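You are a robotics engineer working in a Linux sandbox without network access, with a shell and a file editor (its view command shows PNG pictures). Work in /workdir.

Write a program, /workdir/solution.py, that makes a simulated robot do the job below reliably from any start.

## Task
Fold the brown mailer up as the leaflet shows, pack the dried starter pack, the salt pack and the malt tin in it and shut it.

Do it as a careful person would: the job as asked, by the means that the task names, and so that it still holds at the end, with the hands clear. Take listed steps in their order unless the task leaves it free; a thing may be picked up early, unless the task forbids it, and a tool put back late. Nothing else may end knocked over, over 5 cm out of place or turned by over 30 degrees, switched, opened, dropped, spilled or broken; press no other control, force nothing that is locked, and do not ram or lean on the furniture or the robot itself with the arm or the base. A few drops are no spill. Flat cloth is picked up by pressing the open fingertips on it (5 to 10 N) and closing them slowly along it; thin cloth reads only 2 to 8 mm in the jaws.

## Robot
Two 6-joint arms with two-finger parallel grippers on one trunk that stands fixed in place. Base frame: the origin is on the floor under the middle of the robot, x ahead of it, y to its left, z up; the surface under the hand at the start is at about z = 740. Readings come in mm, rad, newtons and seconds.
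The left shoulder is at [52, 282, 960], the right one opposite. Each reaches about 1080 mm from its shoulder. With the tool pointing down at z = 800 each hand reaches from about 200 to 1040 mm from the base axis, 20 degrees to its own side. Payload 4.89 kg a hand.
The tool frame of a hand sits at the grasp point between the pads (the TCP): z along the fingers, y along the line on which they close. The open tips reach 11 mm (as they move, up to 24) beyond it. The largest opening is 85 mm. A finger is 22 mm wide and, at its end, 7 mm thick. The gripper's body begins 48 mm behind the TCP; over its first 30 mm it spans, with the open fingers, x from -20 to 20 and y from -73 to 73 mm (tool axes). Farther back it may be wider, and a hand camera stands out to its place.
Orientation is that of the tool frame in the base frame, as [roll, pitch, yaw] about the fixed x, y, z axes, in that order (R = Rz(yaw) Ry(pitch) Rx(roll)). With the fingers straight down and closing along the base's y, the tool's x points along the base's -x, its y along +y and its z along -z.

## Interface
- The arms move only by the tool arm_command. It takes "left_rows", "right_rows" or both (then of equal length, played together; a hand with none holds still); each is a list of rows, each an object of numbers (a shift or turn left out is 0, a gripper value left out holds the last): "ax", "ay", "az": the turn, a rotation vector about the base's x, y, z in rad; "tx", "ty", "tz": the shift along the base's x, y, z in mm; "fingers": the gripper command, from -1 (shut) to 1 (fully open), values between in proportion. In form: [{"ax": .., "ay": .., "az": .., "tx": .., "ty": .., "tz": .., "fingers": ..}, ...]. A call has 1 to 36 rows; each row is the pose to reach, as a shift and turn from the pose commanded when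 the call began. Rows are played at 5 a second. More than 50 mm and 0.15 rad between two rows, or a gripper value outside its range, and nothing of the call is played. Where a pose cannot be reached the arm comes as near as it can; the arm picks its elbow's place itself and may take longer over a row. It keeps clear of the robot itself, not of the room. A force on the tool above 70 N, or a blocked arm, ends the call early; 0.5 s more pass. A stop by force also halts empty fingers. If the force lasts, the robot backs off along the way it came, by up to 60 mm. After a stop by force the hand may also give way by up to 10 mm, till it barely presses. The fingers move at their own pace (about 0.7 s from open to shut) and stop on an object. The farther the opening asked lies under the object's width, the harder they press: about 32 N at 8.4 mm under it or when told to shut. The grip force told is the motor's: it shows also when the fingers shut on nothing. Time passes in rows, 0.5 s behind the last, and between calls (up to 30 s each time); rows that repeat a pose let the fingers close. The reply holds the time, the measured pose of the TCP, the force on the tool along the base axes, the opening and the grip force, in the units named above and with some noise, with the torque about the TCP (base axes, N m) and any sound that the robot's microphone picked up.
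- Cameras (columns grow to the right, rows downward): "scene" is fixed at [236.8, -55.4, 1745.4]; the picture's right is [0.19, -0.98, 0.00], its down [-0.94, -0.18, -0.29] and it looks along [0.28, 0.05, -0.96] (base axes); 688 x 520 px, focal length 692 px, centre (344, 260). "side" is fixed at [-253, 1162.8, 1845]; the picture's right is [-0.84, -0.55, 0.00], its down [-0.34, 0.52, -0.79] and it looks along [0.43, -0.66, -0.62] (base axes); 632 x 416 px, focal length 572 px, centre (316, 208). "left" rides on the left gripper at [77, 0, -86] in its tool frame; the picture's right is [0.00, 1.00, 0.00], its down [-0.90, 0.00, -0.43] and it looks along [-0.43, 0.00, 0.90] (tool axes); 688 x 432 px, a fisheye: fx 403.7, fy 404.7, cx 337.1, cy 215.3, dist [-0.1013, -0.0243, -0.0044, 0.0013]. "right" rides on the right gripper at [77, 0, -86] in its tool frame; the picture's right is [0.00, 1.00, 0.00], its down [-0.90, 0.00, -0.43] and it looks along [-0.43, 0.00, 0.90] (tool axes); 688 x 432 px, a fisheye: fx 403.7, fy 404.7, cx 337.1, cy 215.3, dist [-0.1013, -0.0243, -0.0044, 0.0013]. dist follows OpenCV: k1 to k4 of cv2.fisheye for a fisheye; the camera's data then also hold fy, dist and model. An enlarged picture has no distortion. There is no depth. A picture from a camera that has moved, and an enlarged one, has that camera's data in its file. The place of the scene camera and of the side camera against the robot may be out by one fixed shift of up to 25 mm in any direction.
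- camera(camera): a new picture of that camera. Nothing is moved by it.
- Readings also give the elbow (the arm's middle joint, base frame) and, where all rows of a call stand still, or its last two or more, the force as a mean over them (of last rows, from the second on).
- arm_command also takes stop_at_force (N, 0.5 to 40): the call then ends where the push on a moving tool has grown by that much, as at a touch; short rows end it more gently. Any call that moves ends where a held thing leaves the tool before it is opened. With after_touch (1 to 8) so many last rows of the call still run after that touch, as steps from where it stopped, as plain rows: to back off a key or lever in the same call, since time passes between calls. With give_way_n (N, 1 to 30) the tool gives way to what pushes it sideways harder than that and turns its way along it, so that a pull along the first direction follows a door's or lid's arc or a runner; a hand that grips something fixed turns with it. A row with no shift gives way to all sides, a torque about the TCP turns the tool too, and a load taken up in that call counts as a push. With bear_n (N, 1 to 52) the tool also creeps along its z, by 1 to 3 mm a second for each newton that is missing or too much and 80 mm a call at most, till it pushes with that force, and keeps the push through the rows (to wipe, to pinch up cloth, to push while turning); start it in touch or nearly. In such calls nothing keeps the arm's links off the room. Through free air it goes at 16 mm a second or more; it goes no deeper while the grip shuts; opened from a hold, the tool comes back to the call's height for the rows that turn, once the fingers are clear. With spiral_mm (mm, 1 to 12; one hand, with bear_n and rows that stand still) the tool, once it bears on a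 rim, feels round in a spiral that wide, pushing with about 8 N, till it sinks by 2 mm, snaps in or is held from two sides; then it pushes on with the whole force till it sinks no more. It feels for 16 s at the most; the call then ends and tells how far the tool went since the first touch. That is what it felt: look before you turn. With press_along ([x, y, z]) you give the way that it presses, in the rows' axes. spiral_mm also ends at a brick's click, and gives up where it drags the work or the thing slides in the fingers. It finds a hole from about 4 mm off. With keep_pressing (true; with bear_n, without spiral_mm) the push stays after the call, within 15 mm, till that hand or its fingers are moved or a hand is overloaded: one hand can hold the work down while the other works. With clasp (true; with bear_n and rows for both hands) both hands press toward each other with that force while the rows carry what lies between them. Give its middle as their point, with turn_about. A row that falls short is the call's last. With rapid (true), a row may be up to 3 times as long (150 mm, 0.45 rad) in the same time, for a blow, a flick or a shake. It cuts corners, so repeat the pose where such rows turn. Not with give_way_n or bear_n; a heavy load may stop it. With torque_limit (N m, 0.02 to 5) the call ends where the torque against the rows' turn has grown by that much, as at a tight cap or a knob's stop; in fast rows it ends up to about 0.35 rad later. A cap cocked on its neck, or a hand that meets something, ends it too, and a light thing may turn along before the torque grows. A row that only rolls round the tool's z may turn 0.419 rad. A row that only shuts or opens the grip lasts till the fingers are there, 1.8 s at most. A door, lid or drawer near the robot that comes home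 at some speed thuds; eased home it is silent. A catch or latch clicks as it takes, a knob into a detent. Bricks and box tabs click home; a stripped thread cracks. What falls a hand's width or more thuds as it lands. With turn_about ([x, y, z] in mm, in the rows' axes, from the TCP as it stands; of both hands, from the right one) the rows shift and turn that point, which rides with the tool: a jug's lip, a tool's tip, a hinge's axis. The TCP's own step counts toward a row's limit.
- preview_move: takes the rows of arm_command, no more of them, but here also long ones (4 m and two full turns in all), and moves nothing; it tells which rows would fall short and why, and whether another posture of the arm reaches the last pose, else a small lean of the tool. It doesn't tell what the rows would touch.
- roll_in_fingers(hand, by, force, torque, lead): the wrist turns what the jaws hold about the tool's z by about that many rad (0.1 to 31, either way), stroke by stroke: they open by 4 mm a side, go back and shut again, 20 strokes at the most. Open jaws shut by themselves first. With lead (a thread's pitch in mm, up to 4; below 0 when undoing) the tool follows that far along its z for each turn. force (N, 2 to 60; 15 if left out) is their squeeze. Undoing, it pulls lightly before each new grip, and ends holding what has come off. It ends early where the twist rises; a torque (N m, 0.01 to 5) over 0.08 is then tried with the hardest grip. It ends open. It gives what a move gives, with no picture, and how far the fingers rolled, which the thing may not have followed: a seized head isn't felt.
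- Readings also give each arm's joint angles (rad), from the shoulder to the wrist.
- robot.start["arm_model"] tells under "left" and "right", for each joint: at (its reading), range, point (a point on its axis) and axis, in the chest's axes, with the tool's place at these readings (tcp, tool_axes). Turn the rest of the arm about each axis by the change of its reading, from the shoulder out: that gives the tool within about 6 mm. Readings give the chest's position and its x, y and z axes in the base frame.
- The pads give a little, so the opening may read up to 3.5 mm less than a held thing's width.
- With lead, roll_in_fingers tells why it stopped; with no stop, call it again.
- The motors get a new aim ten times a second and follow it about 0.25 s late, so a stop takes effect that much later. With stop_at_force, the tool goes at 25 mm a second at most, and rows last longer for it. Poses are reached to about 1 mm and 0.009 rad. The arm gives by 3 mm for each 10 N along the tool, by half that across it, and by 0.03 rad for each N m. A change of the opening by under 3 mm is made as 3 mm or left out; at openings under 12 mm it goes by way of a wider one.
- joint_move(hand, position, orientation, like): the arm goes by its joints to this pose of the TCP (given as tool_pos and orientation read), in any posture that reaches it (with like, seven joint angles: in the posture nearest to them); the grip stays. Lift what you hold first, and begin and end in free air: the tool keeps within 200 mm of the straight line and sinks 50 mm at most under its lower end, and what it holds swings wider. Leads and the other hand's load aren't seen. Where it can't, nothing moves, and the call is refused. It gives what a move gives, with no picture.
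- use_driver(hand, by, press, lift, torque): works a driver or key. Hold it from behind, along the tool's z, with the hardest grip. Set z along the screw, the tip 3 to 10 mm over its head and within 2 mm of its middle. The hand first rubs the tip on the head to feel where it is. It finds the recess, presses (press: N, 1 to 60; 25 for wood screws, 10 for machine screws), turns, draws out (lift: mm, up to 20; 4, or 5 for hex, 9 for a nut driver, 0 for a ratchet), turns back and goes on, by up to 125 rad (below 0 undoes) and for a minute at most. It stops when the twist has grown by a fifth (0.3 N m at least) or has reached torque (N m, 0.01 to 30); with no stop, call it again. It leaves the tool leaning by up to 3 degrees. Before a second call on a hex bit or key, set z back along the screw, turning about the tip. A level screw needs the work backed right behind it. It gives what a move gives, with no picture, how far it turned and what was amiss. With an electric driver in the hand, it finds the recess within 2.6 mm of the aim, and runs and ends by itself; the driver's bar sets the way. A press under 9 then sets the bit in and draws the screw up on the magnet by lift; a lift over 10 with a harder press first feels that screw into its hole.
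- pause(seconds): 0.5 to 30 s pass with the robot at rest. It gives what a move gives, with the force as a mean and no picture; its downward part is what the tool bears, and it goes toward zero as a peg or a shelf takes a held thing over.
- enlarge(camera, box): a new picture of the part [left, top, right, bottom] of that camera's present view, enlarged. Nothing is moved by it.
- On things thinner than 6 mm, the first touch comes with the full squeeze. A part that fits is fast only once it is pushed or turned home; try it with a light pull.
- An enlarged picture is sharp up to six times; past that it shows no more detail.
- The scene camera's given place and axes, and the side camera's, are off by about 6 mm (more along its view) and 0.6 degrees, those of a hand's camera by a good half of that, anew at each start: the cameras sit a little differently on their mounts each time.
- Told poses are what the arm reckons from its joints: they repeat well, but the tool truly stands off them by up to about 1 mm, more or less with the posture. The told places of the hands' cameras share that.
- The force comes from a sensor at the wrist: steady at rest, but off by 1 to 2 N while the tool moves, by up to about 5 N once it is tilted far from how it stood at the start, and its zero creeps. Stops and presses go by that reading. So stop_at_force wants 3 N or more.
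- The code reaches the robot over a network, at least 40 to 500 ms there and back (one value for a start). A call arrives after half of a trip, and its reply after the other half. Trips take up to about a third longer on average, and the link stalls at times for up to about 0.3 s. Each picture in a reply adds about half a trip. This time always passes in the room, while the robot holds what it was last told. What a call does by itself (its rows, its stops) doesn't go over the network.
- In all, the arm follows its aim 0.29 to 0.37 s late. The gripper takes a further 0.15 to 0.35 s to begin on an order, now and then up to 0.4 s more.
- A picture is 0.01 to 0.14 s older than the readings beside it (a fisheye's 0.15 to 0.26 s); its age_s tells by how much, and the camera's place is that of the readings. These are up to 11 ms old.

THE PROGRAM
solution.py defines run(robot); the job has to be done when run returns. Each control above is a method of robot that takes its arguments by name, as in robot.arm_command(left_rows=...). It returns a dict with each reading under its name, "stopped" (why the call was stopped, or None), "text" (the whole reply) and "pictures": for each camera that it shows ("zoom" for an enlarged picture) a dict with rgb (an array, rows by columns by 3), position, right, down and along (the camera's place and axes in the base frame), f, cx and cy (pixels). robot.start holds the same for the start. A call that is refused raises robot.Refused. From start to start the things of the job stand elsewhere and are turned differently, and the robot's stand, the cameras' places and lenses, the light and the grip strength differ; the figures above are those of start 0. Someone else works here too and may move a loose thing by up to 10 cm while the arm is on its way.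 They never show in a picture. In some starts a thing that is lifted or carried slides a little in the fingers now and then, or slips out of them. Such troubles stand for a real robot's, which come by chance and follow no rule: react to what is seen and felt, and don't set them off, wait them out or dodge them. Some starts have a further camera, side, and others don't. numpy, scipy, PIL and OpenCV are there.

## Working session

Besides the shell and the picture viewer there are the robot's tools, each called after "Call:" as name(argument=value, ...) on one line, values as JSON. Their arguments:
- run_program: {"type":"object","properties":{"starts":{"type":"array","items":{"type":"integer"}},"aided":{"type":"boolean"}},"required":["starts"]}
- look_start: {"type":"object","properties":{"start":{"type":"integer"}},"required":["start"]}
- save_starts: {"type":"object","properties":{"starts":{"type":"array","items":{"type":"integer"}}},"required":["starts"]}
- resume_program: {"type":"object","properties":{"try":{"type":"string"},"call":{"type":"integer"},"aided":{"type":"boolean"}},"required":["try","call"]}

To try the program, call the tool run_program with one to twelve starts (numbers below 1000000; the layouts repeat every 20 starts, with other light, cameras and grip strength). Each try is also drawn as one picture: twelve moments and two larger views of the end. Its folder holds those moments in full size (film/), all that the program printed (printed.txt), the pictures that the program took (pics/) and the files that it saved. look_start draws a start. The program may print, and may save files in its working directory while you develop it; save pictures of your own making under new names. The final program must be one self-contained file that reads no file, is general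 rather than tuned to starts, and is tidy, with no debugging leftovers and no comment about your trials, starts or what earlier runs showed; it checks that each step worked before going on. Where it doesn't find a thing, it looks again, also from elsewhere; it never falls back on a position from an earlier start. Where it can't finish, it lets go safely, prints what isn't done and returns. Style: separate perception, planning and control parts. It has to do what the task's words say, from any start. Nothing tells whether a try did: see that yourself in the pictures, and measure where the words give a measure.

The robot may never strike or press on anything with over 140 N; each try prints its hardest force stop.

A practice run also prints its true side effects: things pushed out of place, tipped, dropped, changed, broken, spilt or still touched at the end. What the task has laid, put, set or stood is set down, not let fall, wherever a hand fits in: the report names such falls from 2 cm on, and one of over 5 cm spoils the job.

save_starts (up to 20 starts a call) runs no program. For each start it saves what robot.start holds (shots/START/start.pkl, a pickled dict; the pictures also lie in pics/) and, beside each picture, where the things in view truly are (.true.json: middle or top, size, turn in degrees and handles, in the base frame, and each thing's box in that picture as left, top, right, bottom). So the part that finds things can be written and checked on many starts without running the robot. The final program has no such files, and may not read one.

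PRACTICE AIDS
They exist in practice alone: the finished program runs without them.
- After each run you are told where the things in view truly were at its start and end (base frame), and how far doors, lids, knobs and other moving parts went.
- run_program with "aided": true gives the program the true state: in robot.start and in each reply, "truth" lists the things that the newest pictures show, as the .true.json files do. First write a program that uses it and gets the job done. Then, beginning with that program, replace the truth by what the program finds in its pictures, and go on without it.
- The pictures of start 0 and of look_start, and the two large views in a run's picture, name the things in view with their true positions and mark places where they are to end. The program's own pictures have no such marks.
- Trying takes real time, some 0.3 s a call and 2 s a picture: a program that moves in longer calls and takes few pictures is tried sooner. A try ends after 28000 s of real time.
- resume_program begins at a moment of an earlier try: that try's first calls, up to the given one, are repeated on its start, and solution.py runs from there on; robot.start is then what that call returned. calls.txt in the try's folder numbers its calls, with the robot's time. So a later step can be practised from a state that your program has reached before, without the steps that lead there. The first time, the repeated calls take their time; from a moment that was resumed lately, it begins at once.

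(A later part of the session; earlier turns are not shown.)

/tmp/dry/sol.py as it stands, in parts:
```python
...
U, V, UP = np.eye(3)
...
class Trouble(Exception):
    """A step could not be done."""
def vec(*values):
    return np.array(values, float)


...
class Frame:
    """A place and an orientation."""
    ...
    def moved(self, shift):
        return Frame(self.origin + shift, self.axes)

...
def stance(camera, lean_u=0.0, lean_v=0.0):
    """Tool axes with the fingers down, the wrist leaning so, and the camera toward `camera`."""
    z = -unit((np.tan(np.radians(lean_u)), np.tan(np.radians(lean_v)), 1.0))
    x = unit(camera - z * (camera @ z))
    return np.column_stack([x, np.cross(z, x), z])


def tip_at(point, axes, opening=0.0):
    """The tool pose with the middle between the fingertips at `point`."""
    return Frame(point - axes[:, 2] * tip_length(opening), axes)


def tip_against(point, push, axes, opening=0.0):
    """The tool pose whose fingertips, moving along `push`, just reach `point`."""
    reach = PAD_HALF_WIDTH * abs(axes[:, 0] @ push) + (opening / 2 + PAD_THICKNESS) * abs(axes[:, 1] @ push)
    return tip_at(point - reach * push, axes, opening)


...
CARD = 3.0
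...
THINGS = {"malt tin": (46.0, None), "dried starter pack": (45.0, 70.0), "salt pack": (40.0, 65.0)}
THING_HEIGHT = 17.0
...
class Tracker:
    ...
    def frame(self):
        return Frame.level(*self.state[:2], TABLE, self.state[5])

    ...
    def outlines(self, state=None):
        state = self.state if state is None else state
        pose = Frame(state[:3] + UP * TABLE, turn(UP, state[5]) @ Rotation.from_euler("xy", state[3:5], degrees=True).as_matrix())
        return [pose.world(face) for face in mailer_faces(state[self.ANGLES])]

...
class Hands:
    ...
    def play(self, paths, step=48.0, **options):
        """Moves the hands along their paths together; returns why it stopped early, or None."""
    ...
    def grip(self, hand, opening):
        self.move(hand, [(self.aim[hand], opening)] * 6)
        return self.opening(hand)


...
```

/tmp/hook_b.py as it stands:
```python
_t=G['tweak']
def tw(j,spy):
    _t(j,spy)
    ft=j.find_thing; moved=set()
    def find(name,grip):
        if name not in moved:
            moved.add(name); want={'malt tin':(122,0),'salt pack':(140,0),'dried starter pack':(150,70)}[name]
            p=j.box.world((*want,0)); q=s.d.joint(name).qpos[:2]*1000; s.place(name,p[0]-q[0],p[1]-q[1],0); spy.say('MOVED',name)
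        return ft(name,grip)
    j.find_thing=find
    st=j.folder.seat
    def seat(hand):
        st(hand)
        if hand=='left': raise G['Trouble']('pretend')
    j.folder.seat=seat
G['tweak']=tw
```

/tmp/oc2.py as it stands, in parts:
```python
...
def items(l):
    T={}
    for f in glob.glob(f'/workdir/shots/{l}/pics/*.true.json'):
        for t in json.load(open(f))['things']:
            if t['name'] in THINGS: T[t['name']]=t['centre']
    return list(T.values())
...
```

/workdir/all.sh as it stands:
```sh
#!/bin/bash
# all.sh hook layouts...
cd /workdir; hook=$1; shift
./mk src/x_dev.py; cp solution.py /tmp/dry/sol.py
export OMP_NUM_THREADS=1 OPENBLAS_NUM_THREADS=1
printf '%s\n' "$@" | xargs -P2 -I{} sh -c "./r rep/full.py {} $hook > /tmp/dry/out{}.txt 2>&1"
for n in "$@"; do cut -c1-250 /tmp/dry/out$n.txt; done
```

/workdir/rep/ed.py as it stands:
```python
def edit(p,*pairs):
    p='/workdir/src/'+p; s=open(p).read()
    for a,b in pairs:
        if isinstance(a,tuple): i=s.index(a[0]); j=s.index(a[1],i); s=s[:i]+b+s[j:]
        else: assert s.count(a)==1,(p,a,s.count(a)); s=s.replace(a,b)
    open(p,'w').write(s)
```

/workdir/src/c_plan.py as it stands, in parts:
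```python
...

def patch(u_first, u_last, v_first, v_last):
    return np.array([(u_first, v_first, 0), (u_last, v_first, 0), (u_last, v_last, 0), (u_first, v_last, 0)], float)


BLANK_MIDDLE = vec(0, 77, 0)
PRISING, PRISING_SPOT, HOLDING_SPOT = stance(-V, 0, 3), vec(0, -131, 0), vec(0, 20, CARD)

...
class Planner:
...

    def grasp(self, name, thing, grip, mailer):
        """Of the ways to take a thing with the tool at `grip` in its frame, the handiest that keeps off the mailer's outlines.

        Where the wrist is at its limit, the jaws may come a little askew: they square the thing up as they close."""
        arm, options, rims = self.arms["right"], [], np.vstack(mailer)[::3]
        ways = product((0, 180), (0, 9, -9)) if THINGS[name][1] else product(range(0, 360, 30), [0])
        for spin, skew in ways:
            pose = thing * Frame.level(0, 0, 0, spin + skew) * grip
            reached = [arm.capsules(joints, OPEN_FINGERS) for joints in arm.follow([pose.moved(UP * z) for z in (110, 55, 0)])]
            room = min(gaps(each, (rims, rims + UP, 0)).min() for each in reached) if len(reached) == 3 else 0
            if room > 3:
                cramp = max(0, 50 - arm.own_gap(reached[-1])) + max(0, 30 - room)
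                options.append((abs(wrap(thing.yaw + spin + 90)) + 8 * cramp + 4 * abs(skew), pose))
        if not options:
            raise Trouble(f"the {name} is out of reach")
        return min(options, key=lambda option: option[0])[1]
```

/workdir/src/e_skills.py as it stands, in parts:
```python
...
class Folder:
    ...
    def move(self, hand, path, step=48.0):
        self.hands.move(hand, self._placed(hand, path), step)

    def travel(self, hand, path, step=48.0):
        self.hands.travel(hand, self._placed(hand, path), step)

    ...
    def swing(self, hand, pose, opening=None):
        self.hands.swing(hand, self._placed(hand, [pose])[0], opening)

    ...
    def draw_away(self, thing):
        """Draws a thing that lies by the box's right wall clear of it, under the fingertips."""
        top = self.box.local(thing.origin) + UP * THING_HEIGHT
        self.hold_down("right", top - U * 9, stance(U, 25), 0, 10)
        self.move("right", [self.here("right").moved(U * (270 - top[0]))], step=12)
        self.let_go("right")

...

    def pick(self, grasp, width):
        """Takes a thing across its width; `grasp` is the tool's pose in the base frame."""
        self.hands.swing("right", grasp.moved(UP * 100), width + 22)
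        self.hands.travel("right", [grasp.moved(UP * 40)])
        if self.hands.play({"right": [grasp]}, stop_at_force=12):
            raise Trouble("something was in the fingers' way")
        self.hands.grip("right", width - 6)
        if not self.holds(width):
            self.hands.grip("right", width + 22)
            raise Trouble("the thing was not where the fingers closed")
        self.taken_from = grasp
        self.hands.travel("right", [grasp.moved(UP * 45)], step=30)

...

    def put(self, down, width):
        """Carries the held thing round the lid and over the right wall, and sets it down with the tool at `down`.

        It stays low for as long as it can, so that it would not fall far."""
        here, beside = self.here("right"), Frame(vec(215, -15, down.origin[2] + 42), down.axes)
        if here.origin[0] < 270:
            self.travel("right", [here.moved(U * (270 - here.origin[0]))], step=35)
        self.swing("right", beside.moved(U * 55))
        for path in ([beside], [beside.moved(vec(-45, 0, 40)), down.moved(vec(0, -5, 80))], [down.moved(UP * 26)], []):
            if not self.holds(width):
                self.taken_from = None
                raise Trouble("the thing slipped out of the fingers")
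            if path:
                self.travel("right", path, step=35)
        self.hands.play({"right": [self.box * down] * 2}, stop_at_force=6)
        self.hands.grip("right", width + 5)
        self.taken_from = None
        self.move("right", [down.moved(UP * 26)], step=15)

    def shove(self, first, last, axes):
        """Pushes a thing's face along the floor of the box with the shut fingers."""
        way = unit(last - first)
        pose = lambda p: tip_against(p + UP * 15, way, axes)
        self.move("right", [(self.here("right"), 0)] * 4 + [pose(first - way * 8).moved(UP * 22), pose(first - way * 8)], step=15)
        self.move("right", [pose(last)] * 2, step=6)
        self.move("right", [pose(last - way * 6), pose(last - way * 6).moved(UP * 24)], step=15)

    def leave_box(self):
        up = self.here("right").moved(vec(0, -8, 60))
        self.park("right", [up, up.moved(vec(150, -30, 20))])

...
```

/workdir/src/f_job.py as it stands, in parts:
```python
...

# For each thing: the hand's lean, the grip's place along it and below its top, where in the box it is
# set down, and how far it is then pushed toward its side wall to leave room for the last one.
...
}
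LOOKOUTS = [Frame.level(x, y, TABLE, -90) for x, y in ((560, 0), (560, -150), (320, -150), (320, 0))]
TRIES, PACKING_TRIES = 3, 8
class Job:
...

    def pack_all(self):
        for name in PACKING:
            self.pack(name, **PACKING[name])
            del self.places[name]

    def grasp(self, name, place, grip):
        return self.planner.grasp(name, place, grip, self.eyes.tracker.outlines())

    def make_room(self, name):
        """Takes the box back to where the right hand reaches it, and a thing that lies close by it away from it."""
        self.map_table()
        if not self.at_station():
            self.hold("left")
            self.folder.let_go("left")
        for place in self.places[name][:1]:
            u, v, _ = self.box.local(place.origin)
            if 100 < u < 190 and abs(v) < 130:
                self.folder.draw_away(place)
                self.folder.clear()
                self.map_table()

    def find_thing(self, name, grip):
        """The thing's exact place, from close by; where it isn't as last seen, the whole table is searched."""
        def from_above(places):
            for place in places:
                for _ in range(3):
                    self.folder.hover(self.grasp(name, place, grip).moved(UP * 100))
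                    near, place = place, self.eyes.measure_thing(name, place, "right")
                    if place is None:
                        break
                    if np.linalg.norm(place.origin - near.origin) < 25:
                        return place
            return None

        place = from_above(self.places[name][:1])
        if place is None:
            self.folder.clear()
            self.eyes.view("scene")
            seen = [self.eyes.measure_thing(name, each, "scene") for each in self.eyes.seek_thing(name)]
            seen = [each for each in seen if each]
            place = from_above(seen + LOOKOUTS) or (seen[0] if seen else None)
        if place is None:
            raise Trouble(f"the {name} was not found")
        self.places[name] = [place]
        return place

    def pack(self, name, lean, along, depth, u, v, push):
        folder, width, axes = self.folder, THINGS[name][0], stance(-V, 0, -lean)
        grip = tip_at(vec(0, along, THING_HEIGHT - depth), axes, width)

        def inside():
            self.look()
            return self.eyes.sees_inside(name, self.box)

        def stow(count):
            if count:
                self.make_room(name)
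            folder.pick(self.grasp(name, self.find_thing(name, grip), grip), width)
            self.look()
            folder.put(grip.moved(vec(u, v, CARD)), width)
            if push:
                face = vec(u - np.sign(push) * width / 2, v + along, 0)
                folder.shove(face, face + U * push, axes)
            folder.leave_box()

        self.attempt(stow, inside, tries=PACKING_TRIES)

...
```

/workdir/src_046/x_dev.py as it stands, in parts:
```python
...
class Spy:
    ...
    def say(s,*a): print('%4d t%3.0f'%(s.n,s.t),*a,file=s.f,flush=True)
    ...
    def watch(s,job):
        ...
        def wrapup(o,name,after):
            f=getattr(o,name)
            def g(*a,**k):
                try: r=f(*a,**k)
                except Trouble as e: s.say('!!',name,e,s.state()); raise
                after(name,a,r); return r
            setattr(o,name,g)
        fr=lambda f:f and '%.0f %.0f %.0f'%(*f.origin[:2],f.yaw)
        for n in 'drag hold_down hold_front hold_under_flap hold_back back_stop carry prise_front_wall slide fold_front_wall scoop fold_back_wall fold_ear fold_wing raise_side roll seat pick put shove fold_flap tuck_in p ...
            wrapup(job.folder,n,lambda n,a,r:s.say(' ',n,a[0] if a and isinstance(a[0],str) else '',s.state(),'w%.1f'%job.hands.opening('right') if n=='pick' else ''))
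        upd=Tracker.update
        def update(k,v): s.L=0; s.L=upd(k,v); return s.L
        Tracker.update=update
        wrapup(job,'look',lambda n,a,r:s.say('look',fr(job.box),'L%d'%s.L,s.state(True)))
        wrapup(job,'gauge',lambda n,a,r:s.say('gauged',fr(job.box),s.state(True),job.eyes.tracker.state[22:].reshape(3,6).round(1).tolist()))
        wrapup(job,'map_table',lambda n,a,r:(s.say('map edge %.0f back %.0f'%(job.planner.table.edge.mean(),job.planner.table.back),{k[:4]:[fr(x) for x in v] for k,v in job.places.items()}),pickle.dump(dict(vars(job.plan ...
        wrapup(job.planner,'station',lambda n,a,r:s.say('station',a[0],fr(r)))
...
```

```bash
cd /workdir && rm -rf src_051b && cp -r src src_051b && cat > /tmp/e2.py <<'EOF'
from ed import edit
edit('f_job.py',(('# For each thing: the hand','LOOKOUTS'),'''# For each thing: where along the box it is set down, and how far it is then pushed toward its side wall
# to leave room for the last one.
PACKING = {"dried starter pack": (-22, -36), "salt pack": (22, 36), "malt tin": (1, 0)}
PACKING_STANCE = stance(-V, 0, -7)
'''),
(('    def pack_all(self):','    def make_room('),'''    def pack_all(self):
        for name, (u, push) in PACKING.items():
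            self.pack(name, vec(u, -2, 0), push)
            del self.places[name]

    def grasp(self, name, place):
        return self.planner.grasp(name, place, self.eyes.tracker.outlines())

'''),
('def find_thing(self, name, grip):','def find_thing(self, name):'),
('self.grasp(name, place, grip).moved','self.grasp(name, place).moved'),
(('    def pack(self, name, lean','        def inside():'),'''    def pack(self, name, spot, push):
        folder, width = self.folder, THINGS[name][0]

'''),
('self.grasp(name, self.find_thing(name, grip), grip)','self.grasp(name, self.find_thing(name))'),
(('            folder.put(grip.moved','            folder.leave_box()'),'''            folder.put(packing_grip(name).moved(spot + UP * CARD), width)
            if push:
                face = spot - U * np.sign(push) * width / 2
                folder.shove(face, face + U * push)
'''),
('PACKING_STANCE = stance(-V, 0, -7)\n',''))
edit('c_plan.py',('''def patch(''','''def packing_grip(name):
    """The tool's pose on a thing, in that thing's frame. The wrist leans, to keep off the lid."""
    return tip_at(UP * (THING_HEIGHT - 11), PACKING_STANCE, THINGS[name][0])


def patch('''),
('''BLANK_MIDDLE = vec(0, 77, 0)
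''','''BLANK_MIDDLE, PACKING_STANCE = vec(0, 77, 0), stance(-V, 0, -7)
'''),
('def grasp(self, name, thing, grip, mailer):','def grasp(self, name, thing, mailer):'),
("Of the ways to take a thing with the tool at `grip` in its frame, the handiest","Of the ways to take a thing, the handiest"),
('spin + skew) * grip','spin + skew) * packing_grip(name)'))
edit('e_skills.py',('def shove(self, first, last, axes):','def shove(self, first, last):'),('tip_against(p + UP * 15, way, axes)','tip_against(p + UP * 15, way, PACKING_STANCE)'),('(270 - top[0])','(245 - top[0])'))
EOF
PYTHONPATH=rep python3 /tmp/e2.py && sed -i 's/def find(name,grip)/def find(name)/; s/ft(name,grip)/ft(name)/' /tmp/hook_b.py && cat rep/full.py && timeout 570 ./all.sh "" 3 7; for n in 3 7; do sed -n '/ thing /,/fold_flap/p' /tmp/dry/$n/log.txt | cut -c1-190 | grep -v ' look ' | head -60; done
```

```text
"""Runs solution.py on the stand-in with pictures: full.py layout [hook.py]; leaves /tmp/dry/N/log.txt, rec.pkl, film.png"""
from seen import *
import runpy,os,time
np.set_printoptions(precision=1,suppress=True,linewidth=200)
n=int(sys.argv[1]); os.makedirs(f'/tmp/dry/{n}',exist_ok=True); os.chdir(f'/tmp/dry/{n}'); os.system('rm -f map*.pkl'); s=Seen(n); t0=time.time()
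G={'__name__':'x'}; exec(compile(open('/tmp/dry/sol.py').read(),'solution.py','exec'),G); REC=[]; S={}
old=G.get('tweak')
def tweak(j,spy):
    S['j']=j; S['spy']=spy; say=spy.say
    def say2(*a):
        h={' '.join(map(str,k)) for k in s.S['hits']}; s.S['hits']={}; m=s.S['maxf']; s.S['maxf']=0
        say(*a,*(['HITS',h] if h else []),*(['maxF %.0f'%m] if m>25 else []))
        if a[0]=='look': s.snap(str(spy.n))
    spy.say=say2
    if old: old(j,spy)
G['tweak']=tweak; track=s.track
JAR=np.array([t['centre'][:2] for f in glob.glob(f'/workdir/shots/{n}/pics/*.true.json') for t in json.load(open(f))['things'] if t['name']=='lid disc'][0])+(-65,-130)
def tr(aim):
    j=S.get('j')
    if j and j.box and j.steps: REC.append((j.steps[0][0],dict(j.folder.doing),sys._getframe(5).f_code.co_name,(j.box.origin,j.box.axes),dict(aim),{h:s.S['q'][h].copy() for h in H}))
    track(aim)
    for h in H if j else ():
        A=j.hands.arms[h]; g=A.own_gap(A.capsules(s.S['q'][h]))
        if g<40: s.S['hits'].setdefault((h,'self',int(g//20*20)),0)
        a,b,r=A.capsules(s.S['q'][h]); P=a[:,None]+(b-a)[:,None]*np.linspace(0,1,12)[:,None]
        g=(np.hypot(np.maximum(0,np.linalg.norm(P[...,:2]-JAR,axis=-1)-42),np.maximum(0,P[...,2]-860))-r[:,None]).min()
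        if g<35: s.S['hits'].setdefault((h,'JAR',int(g//10*10)),0)
        if G['meets_deck'](G['Frame'](*aim[h])): s.S['hits'].setdefault((h,'DECK'),0)
s.track=tr; s.view=[((-550,-450,380),(0,20,70),dict(fov=46,W=300,Hh=220))]
if len(sys.argv)>2: exec(open(sys.argv[2]).read())
G['run'](s); pickle.dump(REC,open('rec.pkl','wb')); s.frames and s.sheet('film.png',5,30)
r=s.reply(); b=r['truth'][0]; B=G['Frame'].level(*b['centre'],b['yaw'])
print(n,'sim %.0f real %.0f'%(s.S['t'],time.time()-t0),{k:round(v) for k,v in s.angles().items() if abs(v-90)>4},[B.local(t['centre']).round() for t in r['truth'][1:4]])
shutting the lid: it did not come out as it should
shutting the lid: it did not come out as it should
shutting the lid: it did not come out as it should
Stopped: it did not come out as it should. Not done: shutting the lid.
3 sim 793 real 94 {'lid': 77, 'tuck flap': 97} [array([-54.,   5.,  10.]), array([57., -0., 10.]), array([ 3.,  2., 10.])]
shutting the lid: it did not come out as it should
shutting the lid: it did not come out as it should
shutting the lid: it did not come out as it should
Stopped: it did not come out as it should. Not done: shutting the lid.
7 sim 801 real 94 {'lid': 77, 'tuck flap': 97} [array([-55.,   4.,  10.]), array([55.,  0., 10.]), array([ 2.,  1., 10.])]
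 248 t449 thing drie 476 -78 -53 err [0.  1.5] 0 sc 0.90,0.95
 253 t457   pick  err(-0.2 -0.2 -0.0) w44.7 
 262 t468   put  err(-0.0 -0.2 -0.1)  
 265 t474   shove  err(-0.0 -0.2 -0.1)  
 271 t479 inside drie True [('malt', array([502.7,  14.6,   8.5]), 0), ('drie', array([-57.8,  -3. ,  11.5]), 0), ('salt', array([295.1, -63.6,   8.5]), 0)] sc 0.89
 274 t482 thing salt 432 40 -87 err [0.5 1. ] 0 sc 0.89,0.95
 279 t489   pick  err(-0.1 -0.2 -0.0) w39.8 
 288 t499   put  err(0.0 -0.2 -0.0)  
 291 t506   shove  err(0.0 -0.2 -0.0)  
 297 t510 inside salt True [('malt', array([502.7,  14.5,   8.5]), 0), ('drie', array([-57.8,  -3. ,  11.5]), 0), ('salt', array([57.7, -2.6, 11.5]), 0)] sc 0.90
 300 t513 thing malt 510 -168 -90 err [0.5 0.5] -22 sc 0.87,0.94
 305 t521   pick  err(-0.1 -0.2 -0.1) w45.8 
 314 t532   put  err(0.2 -0.1 -0.0)  
 320 t536 inside malt True [('malt', array([ 1.1, -2.7, 11.5]), 0), ('drie', array([-61.4,  -2.5,  11.5]), 0), ('salt', array([62.3, -2. , 11.5]), 0)] sc 0.93
 325 t544 map edge 284 back 760 {} 
 325 t544 station lid 416 222 -90 
 335 t561   hold_front right err(0.1 0.1 -0.0) R[ 0.  -0.4  4.6] w2.6  
 339 t566   carry right err(0.5 -0.3 -0.2) R[-2.1  0.3  3.4] w2.6  
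 348 t589   fold_flap  err(-0.9 -1.1 -0.0) tf=53 R[-0.   0.2  0.2] w2.6  HITS {'left spr left lid wing'} 
 248 t452 thing drie 538 -162 -88 err [0.5 0.5] 0 sc 0.88,0.94
 253 t460   pick  err(0.0 0.1 0.0) w44.7 
 262 t471   put  err(0.0 0.1 -0.0)  
 265 t477   shove  err(0.0 0.1 -0.0)  
 271 t482 inside drie True [('malt', array([420.9, -18.8,   8.5]), 0), ('drie', array([-57.7,  -2.2,  11.5]), 0), ('salt', array([ 433.3, -155.7,    8.5]), 0)] sc 0.88
 274 t485 thing salt 309 -124 -112 err [ 0.  -0.5] 0 sc 0.88,0.94
 279 t493   pick  err(0.1 0.1 0.0) w39.8 
 288 t504   put  err(0.0 0.1 -0.0)  
 291 t510   shove  err(0.0 0.1 -0.0)  
 297 t514 inside salt True [('malt', array([420.9, -18.8,   8.5]), 0), ('drie', array([-57.7,  -2.2,  11.5]), 0), ('salt', array([57.8, -1.8, 11.5]), 0)] sc 0.68
 300 t518 thing malt 446 -111 -90 err [0. 0.] 39 sc 0.88,0.95
 305 t525   pick  err(0.1 0.1 0.0) w45.8 
 314 t536   put  err(0.2 0.1 0.0)  
 320 t540 inside malt True [('malt', array([ 1.1, -1.9, 11.5]), 0), ('drie', array([-61.5,  -1.7,  11.5]), 0), ('salt', array([61.3, -1.3, 11.5]), 0)] sc 0.93
 325 t549 map edge 180 back 640 {} 
 325 t549 station lid 456 222 -90 
 335 t566   hold_front right err(0.2 0.1 -0.1) R[ 0.  -0.4  4.7] w2.6  
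 339 t572   carry right err(0.8 0.1 -0.2) R[-2.  -0.5  3.2] w2.6  
 348 t595   fold_flap  err(-0.0 -0.1 0.1) tf=53 R[-0.   0.1  0.4] w2.6  HITS {'left spr left lid wing'} 
```

```bash
cd /workdir && grep -n -i -E "pad|foll|coupl|spr|driver" rep/sim.py | cut -c1-260 | head -30; for n in 116 121 123 124 125 126 127 129 132 133; do grep "inside salt" runs/050_start$n/log.txt | cut -c25-170; done
```

```text
49:            <geom name="{h} pad{t}" type="box" size=".011 .00325 .01875" pos="0 {s*.00325} -.01875" {c} friction="1.0 0.008" condim="4" priority="1" rgba=".5 .5 .55 1"/>
51:            for nm,sz in(('spr','.0195 .005 .031'),('drv','.012 .007 .021'),('cpl','.011 .005 .029')):
94:        s.ids={h:dict(car=m.joint(h+'car').qposadr[0],dof=m.joint(h+'car').dofadr[0],fp=m.joint(h+'fp').qposadr[0],x=m.joint(h+'x').qposadr[0],b=m.body(h).id,fb=[m.body(h+'f'+t).id for t in'pm'],g=[[m.geom(f'{h} {nm}{t}').id for nm in('spr','drv','cpl')] fo
113:        S['rest']=r; s.m.qpos_spring[s.cq]=r; s.m.jnt_stiffness[s.cj]=s.my/(S['peak']*.433+.567*y)
141:                if p[0] in H and len(p)==2 and p[1][:3] in('spr','drv','cpl','pal','box','cam','sta','wri')+(('fol',) if s.report_fol else ()) or (x in('leaflet','mount')):
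142:                    k=(x.rstrip('pm') if p[-1][:3] in('spr','drv','cpl','fol') else x,y); S['hits'].setdefault(k,round(S['t'],1))
ue [('malt', array([55.1, 23.3, 11. ]), 0), ('drie', array([-52.3,  -4.3,  11. ]), 0), ('salt', array([ 5.9,  3.9, 11. ]), 0)] sc 0.86
ue [('malt', array([54., 21., 11.]), 0), ('drie', array([-53.,  -2.,  11.]), 0), ('salt', array([ 4.,  1., 11.]), 0)] sc 0.81
ue [('malt', array([50.8, 23. , 11. ]), 0), ('drie', array([-54.2,  -6. ,  11. ]), 0), ('salt', array([ 5.8,  1. , 11. ]), 0)] sc 0.78
ue [('malt', array([51.8, 25.6, 11. ]), 0), ('drie', array([-54.9,  -4.9,  11. ]), 0), ('salt', array([ 4.2,  1.7, 11. ]), 0)] sc 0.78
ue [('malt', array([54.3, 22. , 11. ]), 0), ('drie', array([-53.8,  -5.6,  11. ]), 0), ('salt', array([ 5.2,  3.2, 11. ]), 0)] sc 0.83
ue [('malt', array([54.6, 22.1, 11. ]), 0), ('drie', array([-52. ,  -0.1,  11. ]), 0), ('salt', array([ 4.9,  4.1, 11. ]), 0)] sc 0.82
ue [('malt', array([52.3, 22.3, 11. ]), 0), ('drie', array([-54. ,  -3.3,  11. ]), 0), ('salt', array([ 5. ,  2.9, 11. ]), 0)] sc 0.80
ue [('malt', array([54.7, 23.7, 11. ]), 0), ('drie', array([-51. ,  -3.6,  11. ]), 0), ('salt', array([ 6. ,  3.1, 11. ]), 0)] sc 0.80
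ue [('malt', array([53.2, 27. , 11. ]), 0), ('drie', array([-54.8,  -3. ,  11. ]), 0), ('salt', array([ 4.2,  4. , 11. ]), 0)] sc 0.85
ue [('malt', array([54.1, 23.4, 11. ]), 0), ('drie', array([-53.8,  -5. ,  11. ]), 0), ('salt', array([ 6.2,  3.2, 11. ]), 0)] sc 0.78
```

View /workdir/start0/pics/000_scene.png

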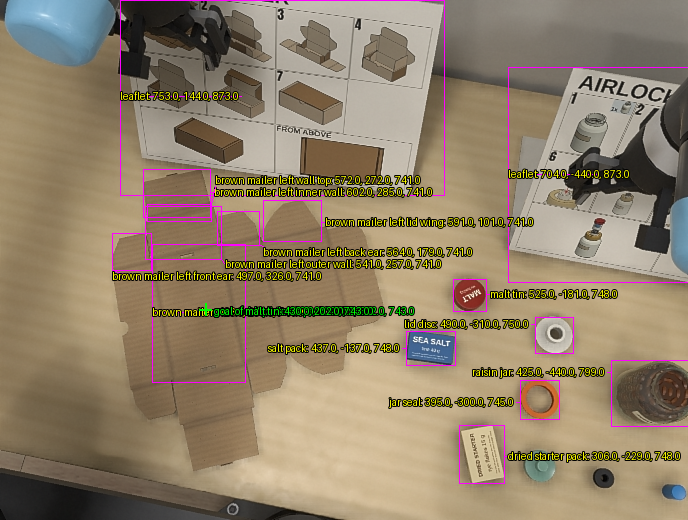

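```bash
cd /workdir && sed -n 44,56p rep/sim.py | cut -c1-420; grep -n "def fingers\|def setfing\|opening" rep/sim.py | cut -c1-220 | head; for n in 116 121 123 124 125 126 127 129 132 133; do grep "inside drie True" runs/050_start$n/log.txt | cut -c25-130; done; grep -B3 -A3 " put " runs/050_start121/log.txt | head -0; sed -n '/^31[0-9] /p;/^32[0-9] /p' runs/050_start121/all.txt | cut -c1-170 | head -20
```

```text
    for i,h in enumerate(('left','right')):
        c=f'contype="{2<<i}" conaffinity="{1+(4>>i)}" mass="0.01" '; dark='rgba=".25 .25 .3 1"' if i==0 else 'rgba=".2 .32 .25 1"'
        fin=''
        for s,t in((1,'p'),(-1,'m')):
            fin+=f'''<body name="{h}f{t}" gravcomp="1"><joint name="{h}f{t}" type="slide" axis="0 {s} 0" range="0 .0426" solreflimit="0.004 1" solimplimit=".99 .999 .001" armature="0.3" damping="60"/>
            <geom name="{h} pad{t}" type="box" size=".011 .00325 .01875" pos="0 {s*.00325} -.01875" {c} friction="1.0 0.008" condim="4" priority="1" rgba=".5 .5 .55 1"/>
            <geom name="{h} fol{t}" type="mesh" mesh="fol{t}" {c} {dark} friction="0.7"/></body>'''
            for nm,sz in(('spr','.0195 .005 .031'),('drv','.012 .007 .021'),('cpl','.011 .005 .029')):
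                fin+=f'<geom name="{h} {nm}{t}" type="box" size="{sz}" pos="0 .05 -.05" euler="10 0 0" {c} {dark}/>'
            ACT+=f'<position name="{h}f{t}" joint="{h}f{t}" kp="9000" forcerange="-32 32"/>'
        E+=f'<joint joint1="{h}fp" joint2="{h}fm" solref="0.004 1" solimp=".99 .999 .001"/>'
        G+=f'''<body name="{h}car" gravcomp="1"><freejoint name="{h}car"/><inertial pos="0 0 0" mass="3000" diaginertia="300 300 300"/>
        <body name="{h}" gravcomp="1"><inertial pos="0 0 0" mass="1" diaginertia=".01 .01 .01"/>
ue [('malt', array([55.1, 23.3, 11. ]), 0), ('drie', array([-48.3,  -4.4,  11. ]), 0), ('salt', array([290
ue [('malt', array([54., 21., 11.]), 0), ('drie', array([-50.,  -3.,  11.]), 0), ('salt', array([499.,  70
ue [('malt', array([50.2, 23. , 11. ]), 0), ('drie', array([-48.8,  -6. ,  11. ]), 0), ('salt', array([297
ue [('malt', array([51.7, 26. , 11. ]), 0), ('drie', array([-49.9,  -5. ,  11. ]), 0), ('salt', array([379
ue [('malt', array([54.3, 22. , 11. ]), 0), ('drie', array([-47.8,  -5.6,  11. ]), 0), ('salt', array([339
ue [('malt', array([54.6, 22.1, 11. ]), 0), ('drie', array([-49.,   0.,  11.]), 0), ('salt', array([349.2,
ue [('malt', array([52.3, 22.3, 11. ]), 0), ('drie', array([-49.1,  -4.4,  11. ]), 0), ('salt', array([ 39
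ue [('malt', array([54.7, 23.7, 11. ]), 0), ('drie', array([-47.9,  -4.6,  11. ]), 0), ('salt', array([313
ue [('malt', array([53.2, 27. , 11. ]), 0), ('drie', array([-49.8,  -4. ,  11. ]), 0), ('salt', array([341
ue [('malt', array([54.1, 23.4, 11. ]), 0), ('drie', array([-47.8,  -5. ,  11. ]), 0), ('salt', array([422
310 t605 arm_command ('l', [424.0, 544.0, 940.0], [-2.0, -2.0, -1.0], 0.0) ('r', [429.0, 301.0, 779.0], [-1.0, -0.0, -0.0], 0.0) fw=89 bw=89 liw=84 low=90 lwt=95 lfe=89 l
311 t606 arm_command ('l', [424.0, 544.0, 940.0], [-2.0, -2.0, -1.0], 0.0) ('r', [428.0, 295.0, 803.0], [-1.0, 1.0, -0.0], 0.0) fw=89 bw=89 lwt=95 lid=1 liw=84 low=90 lfe
312 t608 arm_command ('l', [424.0, 544.0, 940.0], [-2.0, -1.0, -1.0], 0.0) ('r', [390.0, 145.0, 883.0], [-0.0, 0.0, 0.0], 0.0) rwt=94 rlw=0 rfe=89 row=90 riw=85 rbe=89 li
313 t611 arm_command ('l', [424.0, 544.0, 940.0], [-2.0, -2.0, -1.0], 0.0) ('r', [424.0, 16.0, 939.0], [-1.0, 2.0, 1.0], 0.0) rlw=0 llw=0 rwt=94 lwt=95 row=90 low=90 rfe=
318 t616 arm_command ('l', [424.0, 544.0, 940.0], [-2.0, -2.0, -1.0], 0.0) ('r', [492.0, -210.0, 871.0], [-1.0, 1.0, 1.0], 84.6) llw=0 lwt=95 low=90 lfe=89 liw=84 lbe=89 
319 t617 pause ('l', [424.0, 544.0, 940.0], [-2.0, -2.0, -1.0], 0.0) ('r', [492.0, -209.0, 870.0], [-1.0, 1.0, 1.0], 84.6) llw=0 lwt=95 low=90 lfe=89 liw=84 lbe=89 tf=-0
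321 t619 arm_command ('l', [424.0, 544.0, 940.0], [-2.0, -2.0, -1.0], 0.0) ('r', [493.0, -209.0, 870.0], [-0.0, 1.0, -0.0], 62.0) llw=0 lwt=95 low=90 lfe=89 liw=84 lbe=89
322 t620 arm_command ('l', [424.0, 544.0, 940.0], [-3.0, -3.0, -1.0], 0.0) ('r', [493.0, -210.0, 811.0], [-1.0, 0.0, 1.0], 62.0) llw=0 lwt=95 low=90 lfe=89 liw=84 lbe=89 
323 t622 arm_command ('l', [424.0, 544.0, 940.0], [-2.0, -2.0, -1.0], 0.0) ('r', [494.0, -210.0, 770.0], [-0.0, 0.0, 1.0], 62.0) llw=0 lwt=95 low=90 lfe=89 liw=84 lbe=89 
324 t624 arm_command ('l', [424.0, 544.0, 940.0], [-2.0, -2.0, -1.0], 0.0) ('r', [494.0, -210.0, 770.0], [-1.0, -0.0, 1.0], 40.2) llw=0 lwt=95 low=90 lfe=89 liw=84 lbe=89
325 t626 arm_command ('l', [424.0, 544.0, 940.0], [-2.0, -2.0, -1.0], 0.0) ('r', [493.0, -210.0, 815.0], [-1.0, 1.0, -0.0], 40.2) llw=0 lwt=95 low=90 lfe=89 liw=84 lbe=89
328 t628 arm_command ('l', [424.0, 544.0, 940.0], [-2.0, -2.0, -1.0], 0.0) ('r', [418.0, 11.0, 816.0], [-1.0, 0.0, 0.0], 40.2) rwt=94 row=90 rlw=0 rfe=89 riw=85 rbe=89 ll
329 t629 arm_command ('l', [424.0, 544.0, 940.0], [-2.0, -2.0, -1.0], 0.0) ('r', [418.0, 66.0, 815.0], [-1.0, -1.0, 0.0], 40.2) rwt=94 row=90 rfe=89 rlw=0 riw=85 rbe=89 l
```

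```bash
cd /workdir && for f in $(grep -l "slipped out" runs/0[3-5]*_start*/printed.txt runs/0[3-5]*_start*/log.txt 2>/dev/null | xargs -n1 dirname | sort -u); do echo "== $f"; if [ -f $f/log.txt ]; then grep -B4 "slipped out" $f/log.txt | grep -E "thing (malt|drie|salt)|pick|>|slipped" | cut -c1-170; else grep slipped $f/printed.txt; fi; done; grep -n "left the tool" runs/05[01]*/calls.txt | cut -c1-200 | head
```

```text
== runs/037_start255
 301 t646 thing salt 634 -128 -175 err [-1.  -0.5] 1 sc 0.88,0.90
 305 t655   pick  err(-0.4 -0.5 -0.0) w40.0 
 309 t660     > stopped in row 4 (right hand): the held thing left the tool; the commanded pose is now the measured one 
 310 t662 !! put the thing slipped out of the fingers err(-0.6 -0.4 0.2) 
== runs/037_start64
 250 t526 thing drie 331 -102 -90 err [ 1. -1.] 0 sc 0.70,0.76
 254 t534   pick  err(-0.5 -0.1 0.3) w44.9 
 257 t536     > stopped in row 3 (right hand): the held thing left the tool; the commanded pose is now the measured one 
 258 t537 !! put the thing slipped out of the fingers err(-0.3 -0.1 0.0) 
== runs/045_start117
 293 t641 thing salt 404 -46 -152 err [0.5 0. ] 0 sc 0.88,0.92
 297 t650   pick  err(-0.3 0.8 0.4) w40.0 
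 301 t655     > stopped in row 4 (right hand): the held thing left the tool; the commanded pose is now the measured one 
 302 t657 !! put the thing slipped out of the fingers err(-0.4 0.6 0.3) 
== runs/046_start275
packing the three things: the thing slipped out of the fingers
== runs/050_start138
 316 t678 thing drie 243 -170 -110 err [-2.  1.] -1 sc 0.65,0.67
 321 t688   pick  err(-0.3 -0.6 0.2) w44.4 
 325 t692     > stopped in row 2 (right hand): the held thing left the tool; the commanded pose is now the measured one 
 326 t694 !! put the thing slipped out of the fingers err(-0.1 -0.6 -0.0) 
== runs/051_start130
packing the three things: the thing slipped out of the fingers
== runs/051_start140
packing the three things: the thing slipped out of the fingers
packing the three things: the thing slipped out of the fingers
```

```bash
cd /workdir && cat > /tmp/e3.py <<'EOF'
from ed import edit
edit('f_job.py',(('# For each thing: where along','LOOKOUTS'),'''# For each thing: where along the box it is set down, and how far it is then pushed toward its side wall. The
# packs leave room beside them for the lid's wings, and between them for the tin, though not for the fingers.
PACKING = {"dried starter pack": (-22, -28), "salt pack": (22, 31), "malt tin": (3, 0)}
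'''),
('''folder.put(packing_grip(name).moved(spot + UP * CARD), width)''','''folder.put(packing_grip(name).moved(spot + UP * CARD), width, 0 if push else GRIP_DEPTH)'''))
edit('c_plan.py',('THING_HEIGHT - 11','THING_HEIGHT - GRIP_DEPTH'),
('''BLANK_MIDDLE, PACKING_STANCE = vec(0, 77, 0), stance(-V, 0, -7)
''','''BLANK_MIDDLE = vec(0, 77, 0)
PACKING_STANCE, GRIP_DEPTH = stance(-V, 0, -7), 10.0
'''))
edit('e_skills.py',('def put(self, down, width):','def put(self, down, width, short):'),
('''and sets it down with the tool at `down`.
''','''and lowers the tool to `short` of `down`.
'''),
('[self.box * down] * 2','[self.box * down.moved(UP * short)] * 2'))
EOF
PYTHONPATH=rep python3 /tmp/e3.py && timeout 570 ./all.sh "" 3 7; for n in 3 7; do sed -n '/ thing /,/fold_flap/p' /tmp/dry/$n/log.txt | cut -c1-190 | grep -E 'inside|HITS|maxF' | head -60; done
```

```text
The mailer is folded, packed and shut.
3 sim 723 real 94 {} [array([-50.,   4.,  10.]), array([56., -0., 10.]), array([ 5.,  2., 10.])]
The mailer is folded, packed and shut.
7 sim 731 real 95 {} [array([-51.,   3.,  10.]), array([56., -0., 10.]), array([ 4.,  1., 10.])]
 271 t478 inside drie True [('malt', array([502.7,  14.6,   8.5]), 0), ('drie', array([-49.8,  -3. ,  11.5]), 0), ('salt', array([295.1, -63.6,   8.5]), 0)] sc 0.90
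 297 t510 inside salt True [('malt', array([502.7,  14.5,   8.5]), 0), ('drie', array([-49.8,  -3. ,  11.5]), 0), ('salt', array([52.7, -2.6, 11.5]), 0)] sc 0.89
 320 t535 inside malt True [('malt', array([ 3.2, -2.7, 11.5]), 0), ('drie', array([-52. ,  -2.9,  11.5]), 0), ('salt', array([55.2, -2.4, 11.5]), 0)] sc 0.91
 348 t588   fold_flap  err(-0.9 -1.2 0.0) tf=53 R[-0.   0.2  0.4] w2.6  HITS {'left spr left lid wing'} 
 271 t481 inside drie True [('malt', array([420.9, -18.7,   8.5]), 0), ('drie', array([-49.7,  -2.4,  11.5]), 0), ('salt', array([ 433.3, -155.7,    8.5]), 0)] sc 0.89
 297 t514 inside salt True [('malt', array([420.9, -18.7,   8.5]), 0), ('drie', array([-49.7,  -2.4,  11.5]), 0), ('salt', array([52.8, -1.8, 11.5]), 0)] sc 0.79
 320 t539 inside malt True [('malt', array([ 3.2, -1.9, 11.5]), 0), ('drie', array([-52.5,  -2.2,  11.5]), 0), ('salt', array([55.7, -1.7, 11.5]), 0)] sc 0.87
 348 t594   fold_flap  err(-0.0 -0.1 0.1) tf=53 R[-0.   0.1  0.2] w2.6  HITS {'left spr left lid wing'} 
```

```bash
cd /workdir && cat > /tmp/e4.py <<'EOF'
from ed import edit
edit('f_job.py',('0 if push else GRIP_DEPTH)','0 if push else GRIP_DEPTH + 1.5)'))
EOF
PYTHONPATH=rep python3 /tmp/e4.py && cat > exp/t_drop.py <<'EOF'


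def tweak(job, spy):
    """Dev: the first time round, some things are set down beside the right wall, as if they had slipped."""
    folder, put, seen = job.folder, job.folder.put, set()
    rng = np.random.default_rng(int(abs(spy.start["right_tool_pos"][0]) * 1000))
    def fake(down, width, short):
        if width not in seen:
            seen.add(width)
            if rng.random() < 0.5:
                at = vec(rng.uniform(168, 176), rng.uniform(-40, 0), down.origin[2] - CARD)
                here, low = folder.here("right"), Frame(at, down.axes)
                if here.origin[0] < 270:
                    folder.travel("right", [here.moved(U * (270 - here.origin[0]))], step=35)
                folder.swing("right", Frame(vec(270, -15, at[2] + 45), down.axes))
                folder.travel("right", [low.moved(UP * 20)], step=35)
                folder.hands.play({"right": [folder.box * low] * 2}, stop_at_force=6)
                folder.hands.grip("right", width + 6)
                folder.taken_from = None
                folder.move("right", [low.moved(UP * 30)], step=15)
                face = at * (1, 1, 0) + U * width / 2 - UP * 5
                folder.shove(face, face - U * rng.uniform(25, 48))
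                spy.say("FAKED", width)
                raise Trouble("faked slip")
        return put(down, width, short)
    folder.put = fake
EOF
sed -i 's/hold_down hold_front/draw_away hold_down hold_front/' src/x_dev.py && sed 's#./mk src/x_dev.py;#./mk src/x_dev.py exp/t_drop.py;#' all.sh > all_t.sh && chmod +x all_t.sh && timeout 570 ./all_t.sh "" 1 2 4 5; for n in 1 2 4 5; do sed -n '/ thing /,/fold_flap/p' /tmp/dry/$n/log.txt | cut -c1-190 | grep -E 'inside|HITS|maxF|FAKED|draw|!!' | head -60; done
```

```text
packing the three things: faked slip
The mailer is folded, packed and shut.
1 sim 791 real 110 {} [array([-48.,   2.,  10.]), array([53., -1., 10.]), array([ 4.,  1., 10.])]
packing the three things: faked slip
The mailer is folded, packed and shut.
2 sim 808 real 113 {} [array([-48.,   3.,  10.]), array([53., -1., 10.]), array([ 4.,  1., 10.])]
packing the three things: faked slip
The mailer is folded, packed and shut.
4 sim 785 real 117 {'right lid wing': 94} [array([-48.,   4.,  10.]), array([53.,  1., 10.]), array([ 5.,  2., 10.])]
packing the three things: faked slip
The mailer is folded, packed and shut.
5 sim 784 real 119 {} [array([-48.,   2.,  10.]), array([53., -1., 10.]), array([ 4.,  1., 10.])]
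 271 t486 inside drie True [('malt', array([544.9, 127.7,   8.5]), 0), ('drie', array([-49.7,  -2.2,  11.5]), 0), ('salt', array([520.3,  40.6,   8.5]), 0)] sc 0.89
 289 t512 FAKED 40.0 
 296 t523 inside salt False [('malt', array([544.9, 127.7,   8.5]), 0), ('drie', array([-49.7,  -2.2,  11.5]), 0), ('salt', array([127.2, -13.1,   8.5]), 0)] sc -0.18
 305 t536   draw_away  err(0.2 0.4 -0.1)  
 334 t577 inside salt True [('malt', array([544.8, 127.7,   8.5]), 0), ('drie', array([-49.7,  -2.2,  11.5]), 0), ('salt', array([52.9, -2.1, 11.5]), 0)] sc 0.89
 355 t603 inside malt True [('malt', array([ 3.1, -1.6, 11.5]), 0), ('drie', array([-49.7,  -2.2,  11.5]), 0), ('salt', array([52.9, -2.1, 11.5]), 0)] sc 0.85
 382 t654   fold_flap  err(-0.1 0.1 0.1) tf=53 R[-0.   0.1  0.1] w2.6  HITS {'left spr left lid wing'} 
 279 t505 inside drie True [('malt', array([346.2, -60.5,   8.5]), 0), ('drie', array([-49.4,  -1.7,  11.5]), 0), ('salt', array([295.2,  54.1,   8.5]), 0)] sc 0.89
 297 t530 FAKED 40.0 
 304 t541 inside salt False [('malt', array([346.2, -60.5,   8.5]), 0), ('drie', array([-49.4,  -1.7,  11.5]), 0), ('salt', array([127.3, -13.7,   8.5]), 0)] sc -0.04
 313 t554   draw_away  err(0.3 0.1 -0.1)  
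 342 t595 inside salt True [('malt', array([346.2, -60.5,   8.5]), 0), ('drie', array([-49.4,  -1.7,  11.5]), 0), ('salt', array([53.1, -2.2, 11.5]), 0)] sc 0.90
 363 t620 inside malt True [('malt', array([ 3.4, -1.9, 11.5]), 0), ('drie', array([-49.4,  -1.7,  11.5]), 0), ('salt', array([53.1, -2.2, 11.5]), 0)] sc 0.86
 390 t671   fold_flap  err(0.1 -0.3 0.0) tf=53 R[-0.   0.1  0.2] w2.6  HITS {'left spr left lid wing'} 
 271 t484 inside drie True [('malt', array([436.5, 135.3,   8.5]), 0), ('drie', array([-50.1,  -2.3,  11.5]), 0), ('salt', array([416.3,  28.3,   8.5]), 0)] sc 0.82
 289 t508 FAKED 40.0 
 296 t519 inside salt False [('malt', array([436.5, 135.3,   8.5]), 0), ('drie', array([-50.1,  -2.3,  11.5]), 0), ('salt', array([127.1, -12.6,   8.5]), 0)] sc -0.17
 305 t532   draw_away  err(-0.4 0.4 0.0)  
 334 t573 inside salt True [('malt', array([436.5, 135.3,   8.5]), 0), ('drie', array([-50.1,  -2.3,  11.5]), 0), ('salt', array([52.4, -0.8, 11.5]), 0)] sc 0.85
 355 t598 inside malt True [('malt', array([ 2.6, -2. , 11.5]), 0), ('drie', array([-50.1,  -2.3,  11.5]), 0), ('salt', array([52.4, -0.8, 11.5]), 0)] sc 0.86
 382 t649   fold_flap  err(-0.6 0.3 0.1) tf=53 R[-0.   0.1  0.3] w2.6  HITS {'left spr left lid wing'} 
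 271 t482 inside drie True [('malt', array([ 255.3, -155.4,    8.5]), 0), ('drie', array([-49.8,  -2.8,  11.5]), 0), ('salt', array([332.5,  68.3,   8.5]), 0)] sc 0.90
 289 t505 FAKED 40.0 
 296 t516 inside salt False [('malt', array([ 255.3, -155.4,    8.5]), 0), ('drie', array([-49.8,  -2.8,  11.5]), 0), ('salt', array([126.6, -13.2,   8.5]), 0)] sc -0.14
 305 t530   draw_away  err(0.3 -0.2 -0.0)  
 334 t571 inside salt True [('malt', array([ 255.3, -155.4,    8.5]), 0), ('drie', array([-49.8,  -2.8,  11.5]), 0), ('salt', array([52.9, -2.3, 11.5]), 0)] sc 0.89
 356 t597 inside malt True [('malt', array([ 2.9, -2.2, 11.5]), 0), ('drie', array([-49.8,  -2.8,  11.5]), 0), ('salt', array([52.9, -2.3, 11.5]), 0)] sc 0.89
 383 t648   fold_flap  err(-0.9 -0.5 0.0) tf=53 R[-0.   0.1  0.1] w2.6  HITS {'left spr left lid wing'} 
```

```bash
cd /workdir && cat > /tmp/e5.py <<'EOF'
from ed import edit
edit('f_job.py',('self.find_thing(name)), width)','self.find_thing(name)), width, (22, 22, 11)[count % 3])'))
edit('e_skills.py',('def pick(self, grasp, width):','def pick(self, grasp, width, play):'),
('"""Takes a thing across its width; `grasp` is the tool\'s pose in the base frame."""','"""Takes a thing across its width, the jaws wider by `play`; `grasp` is the tool\'s pose in the base frame."""'),
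('grasp.moved(UP * 100), width + 22)','grasp.moved(UP * 100), width + play)'),
('self.hands.grip("right", width + 22)','self.hands.grip("right", width + play)'))
EOF
PYTHONPATH=rep python3 /tmp/e5.py && timeout 500 ./all_t.sh "" 6 8 && cp solution.py runs/sol_052.py
```

```text
packing the three things: faked slip
The mailer is folded, packed and shut.
6 sim 767 real 102 {} [array([-49.,   2.,  10.]), array([52.,  0., 10.]), array([ 3.,  0., 10.])]
packing the three things: faked slip
The mailer is folded, packed and shut.
8 sim 794 real 103 {} [array([-48.,   4.,  10.]), array([54., -2., 10.]), array([ 4.,  1., 10.])]
```

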